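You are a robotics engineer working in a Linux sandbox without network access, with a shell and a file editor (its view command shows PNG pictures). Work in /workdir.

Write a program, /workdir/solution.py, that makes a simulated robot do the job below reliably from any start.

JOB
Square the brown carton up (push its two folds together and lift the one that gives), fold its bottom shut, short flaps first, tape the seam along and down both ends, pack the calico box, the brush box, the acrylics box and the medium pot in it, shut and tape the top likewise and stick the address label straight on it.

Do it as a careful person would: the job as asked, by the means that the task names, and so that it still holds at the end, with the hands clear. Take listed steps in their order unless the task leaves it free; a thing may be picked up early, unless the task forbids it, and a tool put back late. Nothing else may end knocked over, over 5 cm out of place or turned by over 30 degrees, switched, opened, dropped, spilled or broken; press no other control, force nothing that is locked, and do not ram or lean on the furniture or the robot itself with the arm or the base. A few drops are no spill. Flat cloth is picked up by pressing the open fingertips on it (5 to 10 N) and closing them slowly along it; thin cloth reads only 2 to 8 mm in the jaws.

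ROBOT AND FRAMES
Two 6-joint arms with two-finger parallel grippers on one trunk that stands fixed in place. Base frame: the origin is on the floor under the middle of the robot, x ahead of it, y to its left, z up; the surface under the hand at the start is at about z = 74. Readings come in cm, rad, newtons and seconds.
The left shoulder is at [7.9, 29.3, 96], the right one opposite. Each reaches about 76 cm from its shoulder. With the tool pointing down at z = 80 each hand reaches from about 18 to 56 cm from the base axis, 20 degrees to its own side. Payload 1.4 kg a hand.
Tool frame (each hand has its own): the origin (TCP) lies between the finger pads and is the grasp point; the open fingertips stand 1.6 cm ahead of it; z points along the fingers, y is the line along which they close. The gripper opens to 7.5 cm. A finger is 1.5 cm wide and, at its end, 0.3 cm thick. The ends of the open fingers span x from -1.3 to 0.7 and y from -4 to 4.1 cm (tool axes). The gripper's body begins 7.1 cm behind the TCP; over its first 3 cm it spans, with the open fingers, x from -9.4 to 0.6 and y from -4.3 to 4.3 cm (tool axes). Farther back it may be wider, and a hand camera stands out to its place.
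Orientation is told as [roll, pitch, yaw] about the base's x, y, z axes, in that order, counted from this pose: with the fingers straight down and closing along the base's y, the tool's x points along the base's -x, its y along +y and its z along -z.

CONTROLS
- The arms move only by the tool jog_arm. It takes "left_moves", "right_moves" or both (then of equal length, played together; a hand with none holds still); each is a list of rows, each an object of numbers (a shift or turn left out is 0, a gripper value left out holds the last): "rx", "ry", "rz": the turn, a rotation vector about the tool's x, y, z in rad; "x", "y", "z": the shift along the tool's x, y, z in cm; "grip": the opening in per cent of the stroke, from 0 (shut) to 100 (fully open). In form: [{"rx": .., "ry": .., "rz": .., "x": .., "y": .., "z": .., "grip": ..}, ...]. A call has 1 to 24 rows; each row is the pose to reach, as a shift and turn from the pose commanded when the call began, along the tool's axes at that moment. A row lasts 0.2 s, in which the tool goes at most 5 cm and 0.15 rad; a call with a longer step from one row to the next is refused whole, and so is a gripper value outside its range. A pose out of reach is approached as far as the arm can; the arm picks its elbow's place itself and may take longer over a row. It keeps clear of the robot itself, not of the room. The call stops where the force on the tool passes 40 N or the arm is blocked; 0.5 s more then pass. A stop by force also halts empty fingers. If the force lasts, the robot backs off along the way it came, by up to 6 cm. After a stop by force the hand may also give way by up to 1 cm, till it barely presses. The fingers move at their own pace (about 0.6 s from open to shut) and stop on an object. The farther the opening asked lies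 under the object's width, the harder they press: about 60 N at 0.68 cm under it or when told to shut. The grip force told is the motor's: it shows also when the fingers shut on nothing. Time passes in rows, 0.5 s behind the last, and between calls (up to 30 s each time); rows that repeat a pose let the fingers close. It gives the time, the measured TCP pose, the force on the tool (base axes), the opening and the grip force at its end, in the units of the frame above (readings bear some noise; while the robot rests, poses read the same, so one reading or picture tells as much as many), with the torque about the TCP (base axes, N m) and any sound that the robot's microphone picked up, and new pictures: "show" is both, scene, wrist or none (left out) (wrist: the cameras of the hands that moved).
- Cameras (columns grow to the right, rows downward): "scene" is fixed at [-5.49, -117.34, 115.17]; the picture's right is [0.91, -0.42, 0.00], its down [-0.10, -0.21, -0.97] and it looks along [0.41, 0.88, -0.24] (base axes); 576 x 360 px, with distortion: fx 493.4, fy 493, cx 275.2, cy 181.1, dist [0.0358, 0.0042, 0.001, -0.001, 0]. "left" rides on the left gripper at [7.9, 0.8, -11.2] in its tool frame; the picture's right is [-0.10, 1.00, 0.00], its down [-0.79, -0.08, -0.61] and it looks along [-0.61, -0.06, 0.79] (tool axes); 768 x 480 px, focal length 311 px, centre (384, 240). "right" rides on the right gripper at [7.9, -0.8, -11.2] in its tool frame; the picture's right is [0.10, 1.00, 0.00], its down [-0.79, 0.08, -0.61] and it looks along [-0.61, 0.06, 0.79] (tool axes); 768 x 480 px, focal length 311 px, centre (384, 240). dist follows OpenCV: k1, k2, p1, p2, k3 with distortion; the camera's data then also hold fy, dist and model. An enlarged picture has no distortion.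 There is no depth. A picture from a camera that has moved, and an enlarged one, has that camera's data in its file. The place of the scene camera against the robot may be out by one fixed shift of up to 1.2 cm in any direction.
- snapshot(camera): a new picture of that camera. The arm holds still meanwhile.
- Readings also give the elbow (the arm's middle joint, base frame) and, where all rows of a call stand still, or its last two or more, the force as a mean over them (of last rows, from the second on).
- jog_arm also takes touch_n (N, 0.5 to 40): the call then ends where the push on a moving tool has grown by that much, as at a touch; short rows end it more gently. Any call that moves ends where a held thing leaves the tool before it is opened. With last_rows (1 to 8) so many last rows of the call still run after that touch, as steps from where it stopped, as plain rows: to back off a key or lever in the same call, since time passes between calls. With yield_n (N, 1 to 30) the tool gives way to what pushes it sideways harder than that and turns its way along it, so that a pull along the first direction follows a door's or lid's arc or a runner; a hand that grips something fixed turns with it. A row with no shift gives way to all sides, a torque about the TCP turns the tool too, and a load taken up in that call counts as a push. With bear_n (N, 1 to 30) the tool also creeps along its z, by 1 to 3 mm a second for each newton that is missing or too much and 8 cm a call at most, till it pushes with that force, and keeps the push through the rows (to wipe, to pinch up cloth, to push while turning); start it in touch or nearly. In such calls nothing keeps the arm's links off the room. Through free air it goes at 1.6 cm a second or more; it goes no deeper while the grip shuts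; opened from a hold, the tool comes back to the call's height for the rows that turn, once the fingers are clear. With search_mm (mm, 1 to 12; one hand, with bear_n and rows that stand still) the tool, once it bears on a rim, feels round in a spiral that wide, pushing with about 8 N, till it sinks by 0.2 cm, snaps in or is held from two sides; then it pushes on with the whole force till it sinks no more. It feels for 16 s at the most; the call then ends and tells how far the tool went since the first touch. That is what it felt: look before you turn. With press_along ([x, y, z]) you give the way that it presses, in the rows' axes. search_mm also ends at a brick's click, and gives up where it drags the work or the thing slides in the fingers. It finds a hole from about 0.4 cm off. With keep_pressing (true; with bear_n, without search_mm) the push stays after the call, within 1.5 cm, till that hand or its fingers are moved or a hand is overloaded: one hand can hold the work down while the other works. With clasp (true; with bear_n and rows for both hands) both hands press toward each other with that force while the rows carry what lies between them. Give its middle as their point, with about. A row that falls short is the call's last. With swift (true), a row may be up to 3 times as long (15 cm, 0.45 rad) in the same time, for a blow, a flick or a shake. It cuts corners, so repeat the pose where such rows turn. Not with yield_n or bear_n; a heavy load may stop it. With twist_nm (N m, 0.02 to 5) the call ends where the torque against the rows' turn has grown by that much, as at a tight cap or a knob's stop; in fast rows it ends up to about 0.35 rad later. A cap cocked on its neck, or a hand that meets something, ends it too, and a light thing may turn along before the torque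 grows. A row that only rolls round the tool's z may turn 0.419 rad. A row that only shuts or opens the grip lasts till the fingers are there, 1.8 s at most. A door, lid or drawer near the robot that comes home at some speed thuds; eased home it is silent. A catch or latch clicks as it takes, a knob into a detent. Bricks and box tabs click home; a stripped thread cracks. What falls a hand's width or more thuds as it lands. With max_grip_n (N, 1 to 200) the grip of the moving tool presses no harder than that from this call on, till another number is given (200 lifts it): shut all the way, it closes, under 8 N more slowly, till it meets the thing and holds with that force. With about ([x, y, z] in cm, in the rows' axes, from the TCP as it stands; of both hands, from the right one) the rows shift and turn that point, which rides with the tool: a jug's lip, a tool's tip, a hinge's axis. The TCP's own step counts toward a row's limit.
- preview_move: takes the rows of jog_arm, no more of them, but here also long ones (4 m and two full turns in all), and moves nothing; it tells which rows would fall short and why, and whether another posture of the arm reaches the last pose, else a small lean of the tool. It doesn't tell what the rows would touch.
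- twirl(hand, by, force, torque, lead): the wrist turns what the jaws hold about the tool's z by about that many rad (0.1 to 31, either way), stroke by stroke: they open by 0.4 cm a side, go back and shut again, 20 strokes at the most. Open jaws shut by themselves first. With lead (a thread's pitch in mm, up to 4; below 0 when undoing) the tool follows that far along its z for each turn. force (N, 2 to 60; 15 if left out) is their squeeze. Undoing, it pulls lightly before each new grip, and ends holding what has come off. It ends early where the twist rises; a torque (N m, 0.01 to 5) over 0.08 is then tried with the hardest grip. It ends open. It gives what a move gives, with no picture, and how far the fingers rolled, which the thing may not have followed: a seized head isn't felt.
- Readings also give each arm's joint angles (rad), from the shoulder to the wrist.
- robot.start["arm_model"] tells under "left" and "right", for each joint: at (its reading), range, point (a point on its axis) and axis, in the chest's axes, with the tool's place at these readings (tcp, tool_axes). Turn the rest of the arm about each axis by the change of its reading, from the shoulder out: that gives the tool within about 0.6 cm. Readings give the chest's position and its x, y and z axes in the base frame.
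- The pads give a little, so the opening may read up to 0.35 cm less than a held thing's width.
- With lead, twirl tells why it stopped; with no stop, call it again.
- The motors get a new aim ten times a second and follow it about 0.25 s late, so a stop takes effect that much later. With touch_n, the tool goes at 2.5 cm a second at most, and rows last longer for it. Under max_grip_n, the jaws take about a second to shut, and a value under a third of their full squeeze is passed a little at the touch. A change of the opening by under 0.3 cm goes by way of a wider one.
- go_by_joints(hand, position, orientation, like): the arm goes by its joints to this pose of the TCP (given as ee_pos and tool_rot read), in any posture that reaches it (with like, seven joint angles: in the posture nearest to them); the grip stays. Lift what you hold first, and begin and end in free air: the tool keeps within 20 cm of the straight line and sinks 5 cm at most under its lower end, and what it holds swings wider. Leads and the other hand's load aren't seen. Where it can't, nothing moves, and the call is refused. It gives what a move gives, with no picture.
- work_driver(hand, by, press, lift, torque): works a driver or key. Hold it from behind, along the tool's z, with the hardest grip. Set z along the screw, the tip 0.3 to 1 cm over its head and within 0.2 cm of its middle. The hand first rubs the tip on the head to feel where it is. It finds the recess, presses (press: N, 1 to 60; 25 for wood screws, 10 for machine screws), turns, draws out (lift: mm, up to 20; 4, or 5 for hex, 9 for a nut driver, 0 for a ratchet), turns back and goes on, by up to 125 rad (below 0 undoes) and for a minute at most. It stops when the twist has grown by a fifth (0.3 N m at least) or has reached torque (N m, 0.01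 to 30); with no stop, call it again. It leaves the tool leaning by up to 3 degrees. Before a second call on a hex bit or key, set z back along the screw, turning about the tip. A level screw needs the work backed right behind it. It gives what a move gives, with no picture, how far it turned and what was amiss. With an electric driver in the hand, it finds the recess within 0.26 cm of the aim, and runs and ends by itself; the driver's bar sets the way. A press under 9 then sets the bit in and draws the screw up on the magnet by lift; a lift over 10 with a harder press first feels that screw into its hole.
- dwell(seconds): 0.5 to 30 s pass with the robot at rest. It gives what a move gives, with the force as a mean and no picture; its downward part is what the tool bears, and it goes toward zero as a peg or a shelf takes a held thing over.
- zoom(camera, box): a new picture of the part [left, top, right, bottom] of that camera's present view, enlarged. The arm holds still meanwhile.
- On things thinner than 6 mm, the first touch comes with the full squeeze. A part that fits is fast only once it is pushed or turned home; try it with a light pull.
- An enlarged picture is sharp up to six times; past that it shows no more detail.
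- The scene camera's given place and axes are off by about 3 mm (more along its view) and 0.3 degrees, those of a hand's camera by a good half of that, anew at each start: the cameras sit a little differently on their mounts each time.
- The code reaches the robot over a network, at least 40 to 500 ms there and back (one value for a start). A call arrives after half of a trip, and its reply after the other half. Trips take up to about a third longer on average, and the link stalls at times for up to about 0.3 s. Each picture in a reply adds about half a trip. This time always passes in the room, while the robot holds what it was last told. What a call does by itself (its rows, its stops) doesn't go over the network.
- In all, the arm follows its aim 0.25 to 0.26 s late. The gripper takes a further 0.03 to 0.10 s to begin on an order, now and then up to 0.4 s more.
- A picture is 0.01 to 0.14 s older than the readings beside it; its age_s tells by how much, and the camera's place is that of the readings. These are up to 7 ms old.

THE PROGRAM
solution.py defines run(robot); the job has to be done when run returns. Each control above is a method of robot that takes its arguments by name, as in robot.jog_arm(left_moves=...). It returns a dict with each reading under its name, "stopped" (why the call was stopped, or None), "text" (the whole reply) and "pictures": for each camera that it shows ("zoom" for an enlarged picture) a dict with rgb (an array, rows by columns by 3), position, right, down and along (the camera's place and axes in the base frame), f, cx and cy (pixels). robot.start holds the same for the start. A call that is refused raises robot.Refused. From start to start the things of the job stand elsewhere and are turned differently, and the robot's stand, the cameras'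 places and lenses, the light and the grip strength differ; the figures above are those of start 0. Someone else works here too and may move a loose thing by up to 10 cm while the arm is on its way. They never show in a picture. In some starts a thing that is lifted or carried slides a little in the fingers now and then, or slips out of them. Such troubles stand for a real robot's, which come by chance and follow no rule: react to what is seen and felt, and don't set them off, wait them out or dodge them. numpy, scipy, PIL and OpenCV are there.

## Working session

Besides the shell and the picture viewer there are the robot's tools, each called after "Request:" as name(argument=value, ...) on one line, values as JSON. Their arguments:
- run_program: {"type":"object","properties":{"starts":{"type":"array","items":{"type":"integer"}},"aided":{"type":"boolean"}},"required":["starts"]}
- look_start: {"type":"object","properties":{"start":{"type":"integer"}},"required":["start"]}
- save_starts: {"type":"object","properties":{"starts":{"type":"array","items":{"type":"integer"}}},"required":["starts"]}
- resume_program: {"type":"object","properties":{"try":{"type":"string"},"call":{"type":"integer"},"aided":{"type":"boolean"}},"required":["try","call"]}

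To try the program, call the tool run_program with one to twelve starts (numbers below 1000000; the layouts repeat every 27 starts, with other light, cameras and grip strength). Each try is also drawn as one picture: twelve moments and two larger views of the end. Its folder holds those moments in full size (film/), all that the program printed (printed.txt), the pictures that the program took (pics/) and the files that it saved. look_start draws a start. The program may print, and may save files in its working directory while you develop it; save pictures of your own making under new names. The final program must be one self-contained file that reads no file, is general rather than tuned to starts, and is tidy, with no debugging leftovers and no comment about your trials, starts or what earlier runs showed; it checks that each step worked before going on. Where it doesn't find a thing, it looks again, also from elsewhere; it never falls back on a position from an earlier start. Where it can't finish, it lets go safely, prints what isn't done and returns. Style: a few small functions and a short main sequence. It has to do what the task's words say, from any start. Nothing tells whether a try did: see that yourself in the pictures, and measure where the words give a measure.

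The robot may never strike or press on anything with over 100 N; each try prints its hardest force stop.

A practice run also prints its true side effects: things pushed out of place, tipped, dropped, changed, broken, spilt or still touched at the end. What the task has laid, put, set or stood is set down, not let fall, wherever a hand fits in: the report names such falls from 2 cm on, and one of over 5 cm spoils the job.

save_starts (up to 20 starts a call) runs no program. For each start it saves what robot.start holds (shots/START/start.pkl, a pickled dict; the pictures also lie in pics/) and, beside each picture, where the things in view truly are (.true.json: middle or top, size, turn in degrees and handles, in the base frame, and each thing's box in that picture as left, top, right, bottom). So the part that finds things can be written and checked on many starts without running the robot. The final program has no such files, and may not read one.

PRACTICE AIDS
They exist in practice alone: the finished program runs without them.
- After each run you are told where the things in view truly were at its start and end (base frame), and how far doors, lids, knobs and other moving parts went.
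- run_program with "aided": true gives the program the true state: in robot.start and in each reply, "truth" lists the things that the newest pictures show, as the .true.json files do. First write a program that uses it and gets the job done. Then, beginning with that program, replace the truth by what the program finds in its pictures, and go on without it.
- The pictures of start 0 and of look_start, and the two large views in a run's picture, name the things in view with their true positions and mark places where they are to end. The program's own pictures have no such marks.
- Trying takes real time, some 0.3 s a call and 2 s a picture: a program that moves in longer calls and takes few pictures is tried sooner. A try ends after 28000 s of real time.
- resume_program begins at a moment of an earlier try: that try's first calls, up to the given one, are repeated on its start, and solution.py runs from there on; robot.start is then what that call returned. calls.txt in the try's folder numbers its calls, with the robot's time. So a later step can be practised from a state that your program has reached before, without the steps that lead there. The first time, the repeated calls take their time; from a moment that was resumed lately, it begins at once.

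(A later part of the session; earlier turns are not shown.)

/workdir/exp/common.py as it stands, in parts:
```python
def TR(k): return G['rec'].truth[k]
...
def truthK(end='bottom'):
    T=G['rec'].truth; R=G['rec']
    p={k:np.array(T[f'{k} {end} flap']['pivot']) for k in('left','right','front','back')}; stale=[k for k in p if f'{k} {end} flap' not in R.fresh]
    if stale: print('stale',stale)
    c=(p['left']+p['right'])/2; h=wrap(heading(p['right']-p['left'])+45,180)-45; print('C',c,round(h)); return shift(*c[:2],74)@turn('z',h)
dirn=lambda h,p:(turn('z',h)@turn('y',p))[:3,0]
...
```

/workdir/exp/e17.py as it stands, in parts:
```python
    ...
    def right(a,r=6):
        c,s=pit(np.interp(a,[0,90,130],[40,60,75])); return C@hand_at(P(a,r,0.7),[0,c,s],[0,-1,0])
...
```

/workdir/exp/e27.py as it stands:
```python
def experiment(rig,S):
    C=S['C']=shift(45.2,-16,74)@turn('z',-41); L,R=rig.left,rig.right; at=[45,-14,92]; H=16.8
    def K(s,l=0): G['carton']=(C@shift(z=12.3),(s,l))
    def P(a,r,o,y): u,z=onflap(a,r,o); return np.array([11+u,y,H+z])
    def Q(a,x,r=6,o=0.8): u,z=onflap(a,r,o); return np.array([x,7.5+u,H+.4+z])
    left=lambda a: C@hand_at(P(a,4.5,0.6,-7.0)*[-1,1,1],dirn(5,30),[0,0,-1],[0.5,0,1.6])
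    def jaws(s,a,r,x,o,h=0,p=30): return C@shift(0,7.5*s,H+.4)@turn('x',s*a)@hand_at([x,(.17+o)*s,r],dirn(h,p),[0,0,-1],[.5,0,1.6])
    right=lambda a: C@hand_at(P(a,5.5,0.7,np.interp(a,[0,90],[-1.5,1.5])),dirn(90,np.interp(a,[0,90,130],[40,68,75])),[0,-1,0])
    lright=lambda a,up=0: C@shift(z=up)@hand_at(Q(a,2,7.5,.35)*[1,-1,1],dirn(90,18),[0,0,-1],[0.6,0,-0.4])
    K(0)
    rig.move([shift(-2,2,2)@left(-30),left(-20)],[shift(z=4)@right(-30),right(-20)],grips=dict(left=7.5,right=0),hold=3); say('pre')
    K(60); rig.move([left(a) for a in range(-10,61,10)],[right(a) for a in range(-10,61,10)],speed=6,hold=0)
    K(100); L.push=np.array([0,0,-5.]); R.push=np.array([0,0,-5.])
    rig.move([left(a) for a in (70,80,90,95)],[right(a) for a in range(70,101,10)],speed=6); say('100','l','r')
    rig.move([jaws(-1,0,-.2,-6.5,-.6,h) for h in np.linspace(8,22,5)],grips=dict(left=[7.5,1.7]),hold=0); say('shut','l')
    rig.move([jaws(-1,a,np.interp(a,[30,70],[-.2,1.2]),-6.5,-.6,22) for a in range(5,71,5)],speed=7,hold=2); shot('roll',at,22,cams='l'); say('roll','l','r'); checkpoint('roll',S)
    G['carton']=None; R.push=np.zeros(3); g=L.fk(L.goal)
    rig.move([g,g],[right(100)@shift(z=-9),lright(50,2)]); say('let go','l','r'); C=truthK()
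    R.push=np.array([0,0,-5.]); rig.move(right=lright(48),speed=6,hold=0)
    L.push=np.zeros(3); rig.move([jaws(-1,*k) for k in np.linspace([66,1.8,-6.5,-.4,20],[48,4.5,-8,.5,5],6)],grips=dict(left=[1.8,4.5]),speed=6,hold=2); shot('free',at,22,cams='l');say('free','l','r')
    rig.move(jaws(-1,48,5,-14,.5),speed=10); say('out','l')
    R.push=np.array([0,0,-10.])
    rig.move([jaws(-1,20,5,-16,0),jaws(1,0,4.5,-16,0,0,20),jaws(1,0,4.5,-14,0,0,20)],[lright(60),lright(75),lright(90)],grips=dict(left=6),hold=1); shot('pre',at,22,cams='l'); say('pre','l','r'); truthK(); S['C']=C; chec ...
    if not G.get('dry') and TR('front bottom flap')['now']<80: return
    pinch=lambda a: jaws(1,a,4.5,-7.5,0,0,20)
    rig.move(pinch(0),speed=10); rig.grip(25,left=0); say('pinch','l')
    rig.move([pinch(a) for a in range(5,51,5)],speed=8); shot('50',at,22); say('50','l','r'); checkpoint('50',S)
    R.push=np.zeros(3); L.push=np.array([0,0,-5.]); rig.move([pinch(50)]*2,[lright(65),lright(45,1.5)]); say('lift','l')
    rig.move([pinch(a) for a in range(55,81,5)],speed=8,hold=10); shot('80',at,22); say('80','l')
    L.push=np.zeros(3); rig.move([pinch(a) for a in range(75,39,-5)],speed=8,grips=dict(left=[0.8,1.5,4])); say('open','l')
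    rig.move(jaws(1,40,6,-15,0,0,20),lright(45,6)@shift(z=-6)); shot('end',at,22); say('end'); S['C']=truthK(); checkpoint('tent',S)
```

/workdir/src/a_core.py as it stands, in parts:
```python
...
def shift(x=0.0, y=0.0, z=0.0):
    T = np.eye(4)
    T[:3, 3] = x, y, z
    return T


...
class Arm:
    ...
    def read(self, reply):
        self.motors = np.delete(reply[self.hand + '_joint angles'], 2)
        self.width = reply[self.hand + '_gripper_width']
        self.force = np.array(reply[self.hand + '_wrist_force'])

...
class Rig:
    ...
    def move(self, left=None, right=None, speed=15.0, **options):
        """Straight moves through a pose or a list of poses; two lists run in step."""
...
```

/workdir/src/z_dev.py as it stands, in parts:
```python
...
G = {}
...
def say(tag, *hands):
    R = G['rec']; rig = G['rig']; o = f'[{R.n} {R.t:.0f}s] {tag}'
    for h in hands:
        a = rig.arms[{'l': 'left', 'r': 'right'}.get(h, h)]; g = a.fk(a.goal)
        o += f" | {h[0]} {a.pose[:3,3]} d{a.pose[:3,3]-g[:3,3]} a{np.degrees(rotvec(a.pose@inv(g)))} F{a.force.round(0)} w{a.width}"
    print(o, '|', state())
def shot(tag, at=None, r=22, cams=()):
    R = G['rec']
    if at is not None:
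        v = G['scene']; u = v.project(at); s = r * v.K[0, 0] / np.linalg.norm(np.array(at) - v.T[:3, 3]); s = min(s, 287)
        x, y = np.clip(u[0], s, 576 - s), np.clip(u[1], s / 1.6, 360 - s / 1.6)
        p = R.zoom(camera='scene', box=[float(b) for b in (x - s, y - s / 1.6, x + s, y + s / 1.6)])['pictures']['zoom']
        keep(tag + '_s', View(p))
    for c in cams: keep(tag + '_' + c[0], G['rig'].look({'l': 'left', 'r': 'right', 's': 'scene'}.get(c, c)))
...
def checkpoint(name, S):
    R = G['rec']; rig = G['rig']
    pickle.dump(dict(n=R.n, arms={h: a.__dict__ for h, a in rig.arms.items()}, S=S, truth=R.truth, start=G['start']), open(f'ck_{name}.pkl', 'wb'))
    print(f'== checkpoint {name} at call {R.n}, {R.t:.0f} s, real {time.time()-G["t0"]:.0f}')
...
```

View /workdir/tmp/a.png

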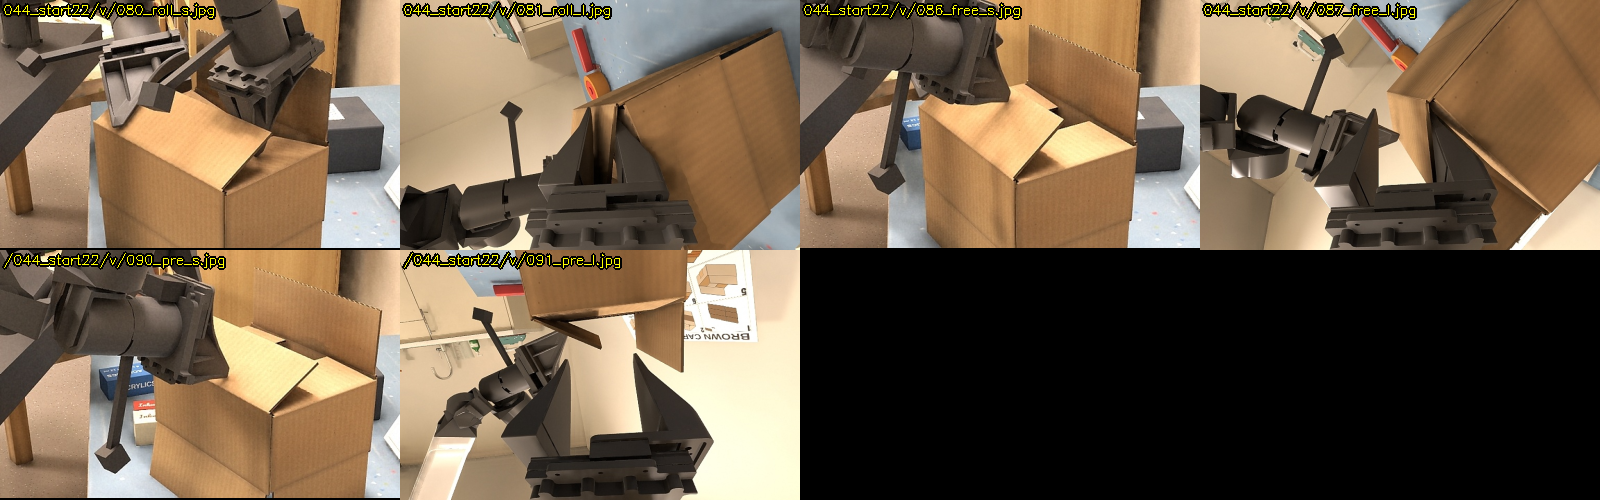

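```bash
cd /workdir && python3 - <<'E'
s=open('exp/e27.py').read()
a=s.index("    K(0)"); b=s.index("    G['carton']=None; R.push")
s=s[:a]+s[b:]
s=s.replace("Q(a,2,7.5,.35)*[1,-1,1],dirn(90,18),[0,0,-1],[0.6,0,-0.4]","Q(a,3,7.5,.35)*[1,-1,1],dirn(90,14),[0,0,-1],[0.6,0,-1.6]")
a=s.index("    L.push=np.zeros(3); rig.move([jaws(-1,*k)"); b=s.index("    R.push=np.array([0,0,-10.])")
s=s[:a]+'''    L.push=np.zeros(3); p=g if G.get('dry') else L.pose; W=np.linspace(2.2,5.5,6)
    rig.move([p@shift(y=(1.7-w)/2) for w in W],grips=dict(left=W),hold=2); shot('free',at,22,cams='l');say('free','l','r')
    rig.move(p@shift(0,-1.9,-8),speed=10); say('out','l')
'''+s[b:]
s=s.replace("jaws(-1,20,5,-16,0)","jaws(-1,40,8,-16,0)")
open('exp/e28.py','w').write(s)
E
./mk exp/e28.py runs/044_start22/ck_roll.pkl | grep -v '^stale\|^C '
```

```text
04:58:14
   [84] !! LR 2.1 tipB-body
[86 0s] free | l [ 36.1 
end 100 calls 0 s real 1 cpu 2
```

Request:
resume_program(try="044_start22", call=81, aided=true)

```text
start 22: the program ran to its end; ended at 167 s after 10 calls; force stops 0; side effects: kit carton left bottom is still touched; kit carton front bottom is still touched; picture: runs/045_start22/film.png
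truly, at the start (base frame, cm): brown carton middle [47.9, -12.0, 74.2], turned -74.0 degrees; calico box middle [40.2, 4.0, 75.8], turned 16.0 degrees; brown carton inside top [43.8, -13.2, 81.8], turned -74.0 degrees; brush box middle [38.2, 10.7, 75.0], turned 16.0 degrees; acrylics box middle [27.9, 18.3, 75.7], turned -150.0 degrees; medium pot middle [46.8, 27.6, 75.9], turned 43.0 degrees; address label middle [56.1, 14.8, 81.5], turned -74.0 degrees; brown carton left bottom flap middle [39.0, -10.9, 74.8], turned to 0.0 degrees (shut 90.0, open 0.0); brown carton front bottom flap middle [39.6, -14.4, 74.2], turned to 0.0 degrees (shut 90.0, open 0.0); brown carton left wall middle [46.9, -8.7, 74.8], turned to 2.0 degrees (shut 90.0, open 0.0); brown carton back bottom flap middle [43.7, -28.8, 75.1], turned to 0.0 degrees (shut 90.0, open 0.0); label feeder middle [59.8, 15.8, 77.7], turned -74.0 degrees; brown carton left top flap middle [54.8, -6.4, 74.8], turned to 0.0 degrees (shut 90.0, open 0.0); brown carton right bottom flap middle [45.1, -32.1, 74.4], turned to -0.0 degrees (shut 90.0, open 0.0); brown carton back wall middle [52.0, -26.4, 75.1], turned to 178.0 degrees (shut 90.0, open 0.0); brown carton front top flap middle [56.2, -9.7, 74.2], turned to 0.0 degrees (shut 90.0, open 0.0)
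truly, at the end (base frame, cm): brown carton middle [38.5, -7.7, 88.4], turned -82.0 degrees; calico box middle [39.5, 6.4, 75.8], turned 29.0 degrees; brush box middle [38.1, 11.1, 75.0], turned 19.0 degrees; acrylics box middle [27.9, 18.3, 75.7], turned -150.0 degrees; address label middle [56.1, 14.8, 81.5], turned -74.0 degrees; brown carton right bottom flap middle [47.1, -14.4, 91.1], turned to 88.9 degrees (shut 90.0, open 0.0); brown carton left bottom flap middle [45.3, 0.1, 93.7], turned to 100.9 degrees (shut 90.0, open 0.0); brown carton front bottom flap middle [42.0, -8.8, 95.1], turned to 57.5 degrees (shut 90.0, open 0.0); brown carton back bottom flap middle [54.0, -6.8, 96.8], turned to -1.3 degrees (shut 90.0, open 0.0); brown carton left wall middle [44.5, 4.5, 91.0], turned to 92.5 degrees (shut 90.0, open 0.0); brown carton right wall middle [47.6, -17.0, 85.8], turned to 92.5 degrees (shut 90.0, open 0.0); brown carton back wall middle [53.6, -4.8, 88.4], turned to 87.5 degrees (shut 90.0, open 0.0); brown carton left top flap middle [44.1, 6.3, 83.0], turned to 0.4 degrees (shut 90.0, open 0.0); brown carton front top flap middle [37.5, -5.9, 80.1], turned to -9.5 degrees (shut 90.0, open 0.0); brown carton right top flap middle [47.2, -15.2, 77.8], turned to -0.0 degrees (shut 90.0, open 0.0); brown carton back top flap middle [52.5, -3.0, 80.1], turned to 10.6 degrees (shut 90.0, open 0.0)
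truly, parts that move: brown carton left bottom flap turns from 90 (shut) to 0 (open) degrees: 0 at the start, 0 to 105.2 on the way, 100.9 at the end; brown carton front bottom flap turns from 90 (shut) to 0 (open) degrees: 0 at the start, -1.5 to 67.1 on the way, 57.5 at the end; brown carton left wall turns from 90 (shut) to 0 (open) degrees: 2 at the start, 2 to 92.5 on the way, 92.5 at the end; brown carton back bottom flap turns from 90 (shut) to 0 (open) degrees: 0 at the start, -1.5 to 0.9 on the way, -1.3 at the end; brown carton left top flap turns from 90 (shut) to 0 (open) degrees: 0 at the start, 0 to 0.4 on the way, 0.4 at the end; brown carton right bottom flap turns from 90 (shut) to 0 (open) degrees: -0 at the start, -0 to 99.2 on the way, 88.9 at the end; brown carton back wall turns from 90 (shut) to 0 (open) degrees: 178 at the start, 87.5 to 178 on the way, 87.5 at the end; brown carton front top flap turns from 90 (shut) to 0 (open) degrees: 0 at the start, -9.5 to 1.3 on the way, -9.5 at the end
```

```bash
cd /workdir && ./show 4 400
```

```text
04:59:37
## runs/045_start22
[82 155s] let go | l [ 35.3 -15.3  92.2] d[-0.8 -0.3  0.1] a[-1.4 -0.3 -3.2] F[-0. -0.  6.] w1.75 | r [ 47.  -18.1  98.3] d[-0.3  0.1 -0.2] a[-0.4  0.6  0.1] F[-1.  1.  1.] w0.0 | C[40.2, -21.2, 86.4] y-42 t90 W 92 88 92 B l102 r89 f61 b-1 T l-0 r-0 f0 b0
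C [ 45.1 -15.3  90.8] -42
   [83] !! stopped in row 3 (left hand): the held thing left the tool; the commanded pose is now the measured one
[87 160s] free | l [ 35.7 -16.1  93.7] d[ 0.1 -0.1 -0. ] a[-0.1  0.7  0.7] F[ 0. -0. -2.] w5.48 | r [ 46.7 -18.   95.6] d[-0.3 -0.3 -1.1] a[-0.2  2.4 -0.9] F[-1. -1.  6.] w0.0 | C[40.4, -21.2, 86.4] y-41 t90 W 92 88 92 B l104 r89 f63 b-1 T l-0 r-0 f-1 b2
[88 162s] out | l [34.4 -9.  97.1] d[ 1.4  0.4 -0.3] a[ 1.  -2.6  2.4] F[ 3. -4. -2.] w5.48 | C[37.1, -16.7, 87.7] y-58 t90 W 92 88 92 B l94 r89 f67 b-1 T l-0 r-0 f0 b-0
[91 166s] pre | l [37.8 -0.1 96. ] d[-1.2 -0.8 -0.7] a[-1.   3.  -2.1] F[-3. -1.  1.] w5.94 | r [ 48.2 -13.7  94.8] d[-0.3  2.3  3.1] a[ 4.2 -3.2  3.9] F[-4.  2. 20.] w0.0 | C[38.5, -7.7, 88.4] y-82 t91 W 92 88 92 B l101 r89 f58 b-1 T l0 r-0 f-10 b11
C [46.2 -7.3 92.7] -82
== checkpoint pre at call 91, 166 s, real 24
end 91 calls 166 s real 24 cpu 1
```

View /workdir/tmp/a.png

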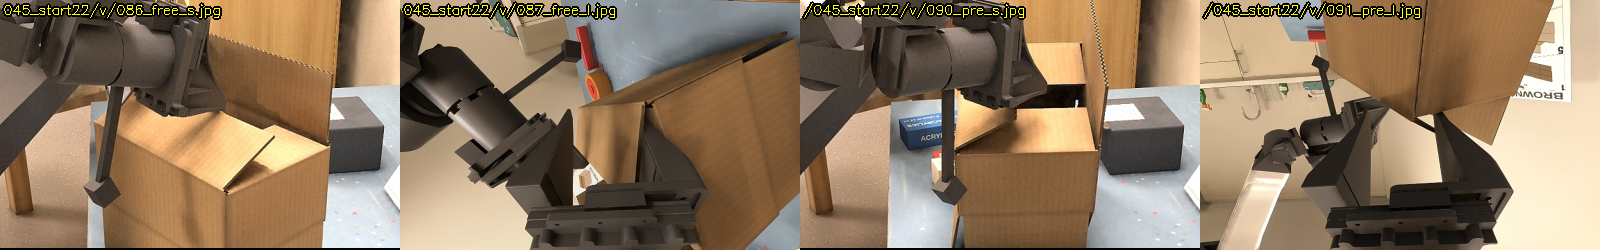

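```bash
cd /workdir && python3 - <<'E'
s=open('exp/e28.py').read()
a=s.index("    G['carton']=None; R.push"); b=s.index("    if not G.get('dry') and TR")
s=s[:a]+'''    G['carton']=None; first=lambda a: jaws(-1,a,np.interp(a,[30,70,90],[-.2,1.2,2]),-6.5,np.interp(a,[60,90],[-.6,0]),22)
    rig.move([first(a) for a in range(75,91,5)],speed=7,hold=14); shot('roll',at,22,cams='l'); say('roll','l','r')
    L.push=np.zeros(3); rig.move([first(a) for a in range(80,39,-10)],grips=dict(left=[1.7,2.5])); say('back','l')
    rig.move([jaws(-1,38,2.5,-7.5,0,15),jaws(-1,38,5,-14,0,10)],grips=dict(left=4),speed=8); shot('out',at,22); say('out','l')
    R.push=np.zeros(3); rig.move([jaws(-1,20,8,-17,0),jaws(1,0,4.5,-17,0,0,20)],[right(100)@shift(z=-9),lright(38,2)]); shot('off',at,22); say('off'); C=truthK()
    rig.move(right=lright(45),speed=6,hold=0); R.push=np.array([0,0,-8.]); rig.move(right=[lright(50),lright(60)],speed=5,hold=2); say('60','r')
    rig.move([jaws(1,0,4.5,-15,0,0,20)]*2,[lright(75),lright(90)],grips=dict(left=6),speed=6,hold=1); shot('pre',at,22,cams='l'); say('pre','l','r'); truthK(); S['C']=C; checkpoint('pre',S)
'''+s[b:]
open('exp/e29.py','w').write(s)
E
./mk exp/e29.py runs/044_start22/ck_roll.pkl | grep -v '^stale\|^C '
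```

```text
04:59:57
end 104 calls 0 s real 1 cpu 1
```

Request:
resume_program(try="044_start22", call=81, aided=true)

```text
start 22: the program ran to its end; ended at 191 s after 23 calls; force stops 0; side effects: none; picture: runs/046_start22/film.png
truly, at the start (base frame, cm): brown carton middle [47.9, -12.0, 74.2], turned -74.0 degrees; calico box middle [40.2, 4.0, 75.8], turned 16.0 degrees; brown carton inside top [43.8, -13.2, 81.8], turned -74.0 degrees; brush box middle [38.2, 10.7, 75.0], turned 16.0 degrees; acrylics box middle [27.9, 18.3, 75.7], turned -150.0 degrees; medium pot middle [46.8, 27.6, 75.9], turned 43.0 degrees; address label middle [56.1, 14.8, 81.5], turned -74.0 degrees; brown carton left bottom flap middle [39.0, -10.9, 74.8], turned to 0.0 degrees (shut 90.0, open 0.0); brown carton front bottom flap middle [39.6, -14.4, 74.2], turned to 0.0 degrees (shut 90.0, open 0.0); brown carton left wall middle [46.9, -8.7, 74.8], turned to 2.0 degrees (shut 90.0, open 0.0); brown carton back bottom flap middle [43.7, -28.8, 75.1], turned to 0.0 degrees (shut 90.0, open 0.0); label feeder middle [59.8, 15.8, 77.7], turned -74.0 degrees; brown carton left top flap middle [54.8, -6.4, 74.8], turned to 0.0 degrees (shut 90.0, open 0.0); brown carton right bottom flap middle [45.1, -32.1, 74.4], turned to -0.0 degrees (shut 90.0, open 0.0); brown carton back wall middle [52.0, -26.4, 75.1], turned to 178.0 degrees (shut 90.0, open 0.0); brown carton front top flap middle [56.2, -9.7, 74.2], turned to 0.0 degrees (shut 90.0, open 0.0)
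truly, at the end (base frame, cm): brown carton middle [40.8, -23.8, 86.4], turned -30.0 degrees; brown carton inside top [44.7, -17.2, 90.6], turned -30.0 degrees; address label middle [56.1, 14.8, 81.5], turned -74.0 degrees; brown carton front bottom flap middle [42.3, -21.3, 93.7], turned to 50.3 degrees (shut 90.0, open 0.0); brown carton left bottom flap middle [38.3, -13.5, 91.0], turned to 86.8 degrees (shut 90.0, open 0.0); brown carton left wall middle [35.0, -11.6, 86.4], turned to 90.1 degrees (shut 90.0, open 0.0); brown carton back bottom flap middle [47.6, -12.0, 94.6], turned to 27.4 degrees (shut 90.0, open 0.0); brown carton right bottom flap middle [51.0, -20.8, 91.0], turned to 87.1 degrees (shut 90.0, open 0.0); brown carton back wall middle [48.5, -10.5, 86.4], turned to 89.9 degrees (shut 90.0, open 0.0); brown carton right wall middle [54.4, -22.7, 86.4], turned to 90.1 degrees (shut 90.0, open 0.0); brown carton back top flap middle [48.4, -10.5, 77.8], turned to 1.3 degrees (shut 90.0, open 0.0); brown carton front top flap middle [40.9, -23.7, 77.8], turned to 1.3 degrees (shut 90.0, open 0.0); brown carton right top flap middle [54.3, -22.7, 78.2], turned to -0.0 degrees (shut 90.0, open 0.0); label feeder middle [59.8, 15.8, 77.7], turned -74.0 degrees; red tape gun middle [62.5, -49.0, 76.9], turned 26.0 degrees
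truly, parts that move: brown carton left bottom flap turns from 90 (shut) to 0 (open) degrees: 0 at the start, 0 to 115.6 on the way, 86.8 at the end; brown carton front bottom flap turns from 90 (shut) to 0 (open) degrees: 0 at the start, 0 to 90.3 on the way, 50.3 at the end; brown carton left wall turns from 90 (shut) to 0 (open) degrees: 2 at the start, 2 to 92.5 on the way, 90.1 at the end; brown carton back bottom flap turns from 90 (shut) to 0 (open) degrees: 0 at the start, -1.4 to 54.6 on the way, 27.4 at the end; brown carton left top flap turns from 90 (shut) to 0 (open) degrees: 0 at the start, 0 to 0 on the way, -0 at the end; brown carton right bottom flap turns from 90 (shut) to 0 (open) degrees: -0 at the start, -0 to 99.2 on the way, 87.1 at the end; brown carton back wall turns from 90 (shut) to 0 (open) degrees: 178 at the start, 87.5 to 178 on the way, 89.9 at the end; brown carton front top flap turns from 90 (shut) to 0 (open) degrees: 0 at the start, -0.8 to 1.6 on the way, 1.3 at the end
```

```bash
cd /workdir && ./show 4 400
```

```text
05:01:34
## runs/046_start22
[84 156s] roll | l [ 35.9 -14.5  93.1] d[-0.8 -0.2  1.3] a[ 0.9 -8.4 -2.9] F[-10.   6.  19.] w1.88 | r [ 51.4 -18.   92.3] d[1.6 1.1 0.3] a[ 0.8 -3.3 -0.6] F[2. 2. 7.] w0.0 | C[40.4, -20.8, 87.3] y-42 t94 W 92 88 92 B l116 r98 f66 b-1 T l-0 r-0 f1 b-1?
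[85 160s] back | l [ 35.1 -16.7  93.3] d[-0.1 -0.7  1.1] a[-1.5 -1.4 -0.4] F[-1.  2. -1.] w2.51 | C[40.1, -22.1, 86.4] y-41 t90 W 92 88 92 B l95 r97 f30 b-1 T l-0 r-0 f1 b-1?
[87 162s] out | l [31.3 -8.8 96.2] d[ 0.1  0.3 -0.1] a[ 0.5 -0.1 -0.3] F[ 1. -2.  0.] w4.03 | C[39.9, -21.8, 86.4] y-42 t90 W 92 88 92 B l80 r97 f29 b-1 T l-0 r-0 f0 b-1?
[89 166s] off | C[39.5, -22.0, 86.4] y-43 t90 W 92 88 92 B l80 r88 f29 b-1 T l-0 r-0 f1 b-1?
C [ 44.5 -16.1  90.8] -43
[91 169s] 60 | r [ 46.  -18.2  92.3] d[-1.1 -0.3 -3.2] a[-1.   5.7 -1.8] F[ 1. -0.  4.] w0.0 | C[36.4, -24.5, 86.4] y-42 t90 W 92 88 92 B l89 r89 f80 b-1 T l-0 r-0 f2 b-1?
[94 171s] pre | l [38.1  0.8 96.4] d[ 0.2  0.2 -0.3] a[ 0.9 -0.1 -0.3] F[-2.  2.  0.] w6.01 | r [ 47.1 -16.8  90.7] d[-0.8  0.2 -1. ] a[0.1 2.  0.2] F[-4. -1. 12.] w0.0 | C[37.4, -23.3, 86.4] y-42 t91 W 92 88 92 B l90 r92 f90 b-1 T l-0? r-0 f-1 b11
C [ 42.4 -17.4  90.8] -42
== checkpoint pre at call 94, 171 s, real 30
[96 177s] pinch | l [42.5 -5.4 96.4] d[-0.8 -0.9 -0.3] a[-0.   0.7 -3.2] F[-3.  1.  0.] w0.3 | C[37.2, -22.1, 86.4] y-47 t90 W 92 88 92 B l90 r91 f90 b0 T l-0? r-0 f-1 b9
[98 180s] 50 | l [39.7 -8.2 94.6] d[-0.7 -0.6 -0.3] a[-1.2  1.  -1.4] F[-0.  1.  2.] w0.3 | r [ 47.3 -16.5  90.8] d[-0.6  0.5 -0.9] a[0.1 1.2 0.1] F[-2. -2. 10.] w0.0 | C[37.3, -22.4, 86.4] y-46 t90 W 92 88 92 B l90 r91 f90 b49 T l-0? r-0 f-1 b6
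== checkpoint 50 at call 98, 180 s, real 42
[99 182s] lift | l [39.7 -8.4 94.8] d[-0.7 -0.7 -0. ] a[-2.5  0.5 -0.9] F[ 1. -1.  6.] w0.3 | C[37.4, -22.6, 86.9] y-45 t90 W 90 90 90 B l87 r87 f51 b48 T l-0? r-0 f0 b1
[101 186s] 80 | l [ 38.2 -11.2  96.4] d[-1.3 -2.6  4.1] a[-15.1  -2.   -3.8] F[-3.  0. 11.] w0.33 | C[39.0, -24.4, 87.9] y-45 t75 W 90 90 90 B l88 r87 f57 b55 T l-0? r-0 f1 b1
[102 189s] open | l [41.1 -7.2 95.7] d[ 0.2 -0.1  0.2] a[-0.8  0.2  0.2] F[-0.  0. -1.] w3.96 | C[40.8, -23.8, 86.4] y-30 t90 W 90 90 90 B l87 r87 f50 b27 T l-0? r-0 f1 b1
[104 190s] end | C[40.8, -23.8, 86.4] y-30 t90 W 90 90 90 B l87 r87 f50 b27 T l-0? r-0 f1 b1
C [ 44.6 -17.1  90.8] -30
== checkpoint tent at call 104, 190 s, real 59
end 104 calls 190 s real 59 cpu 1
```

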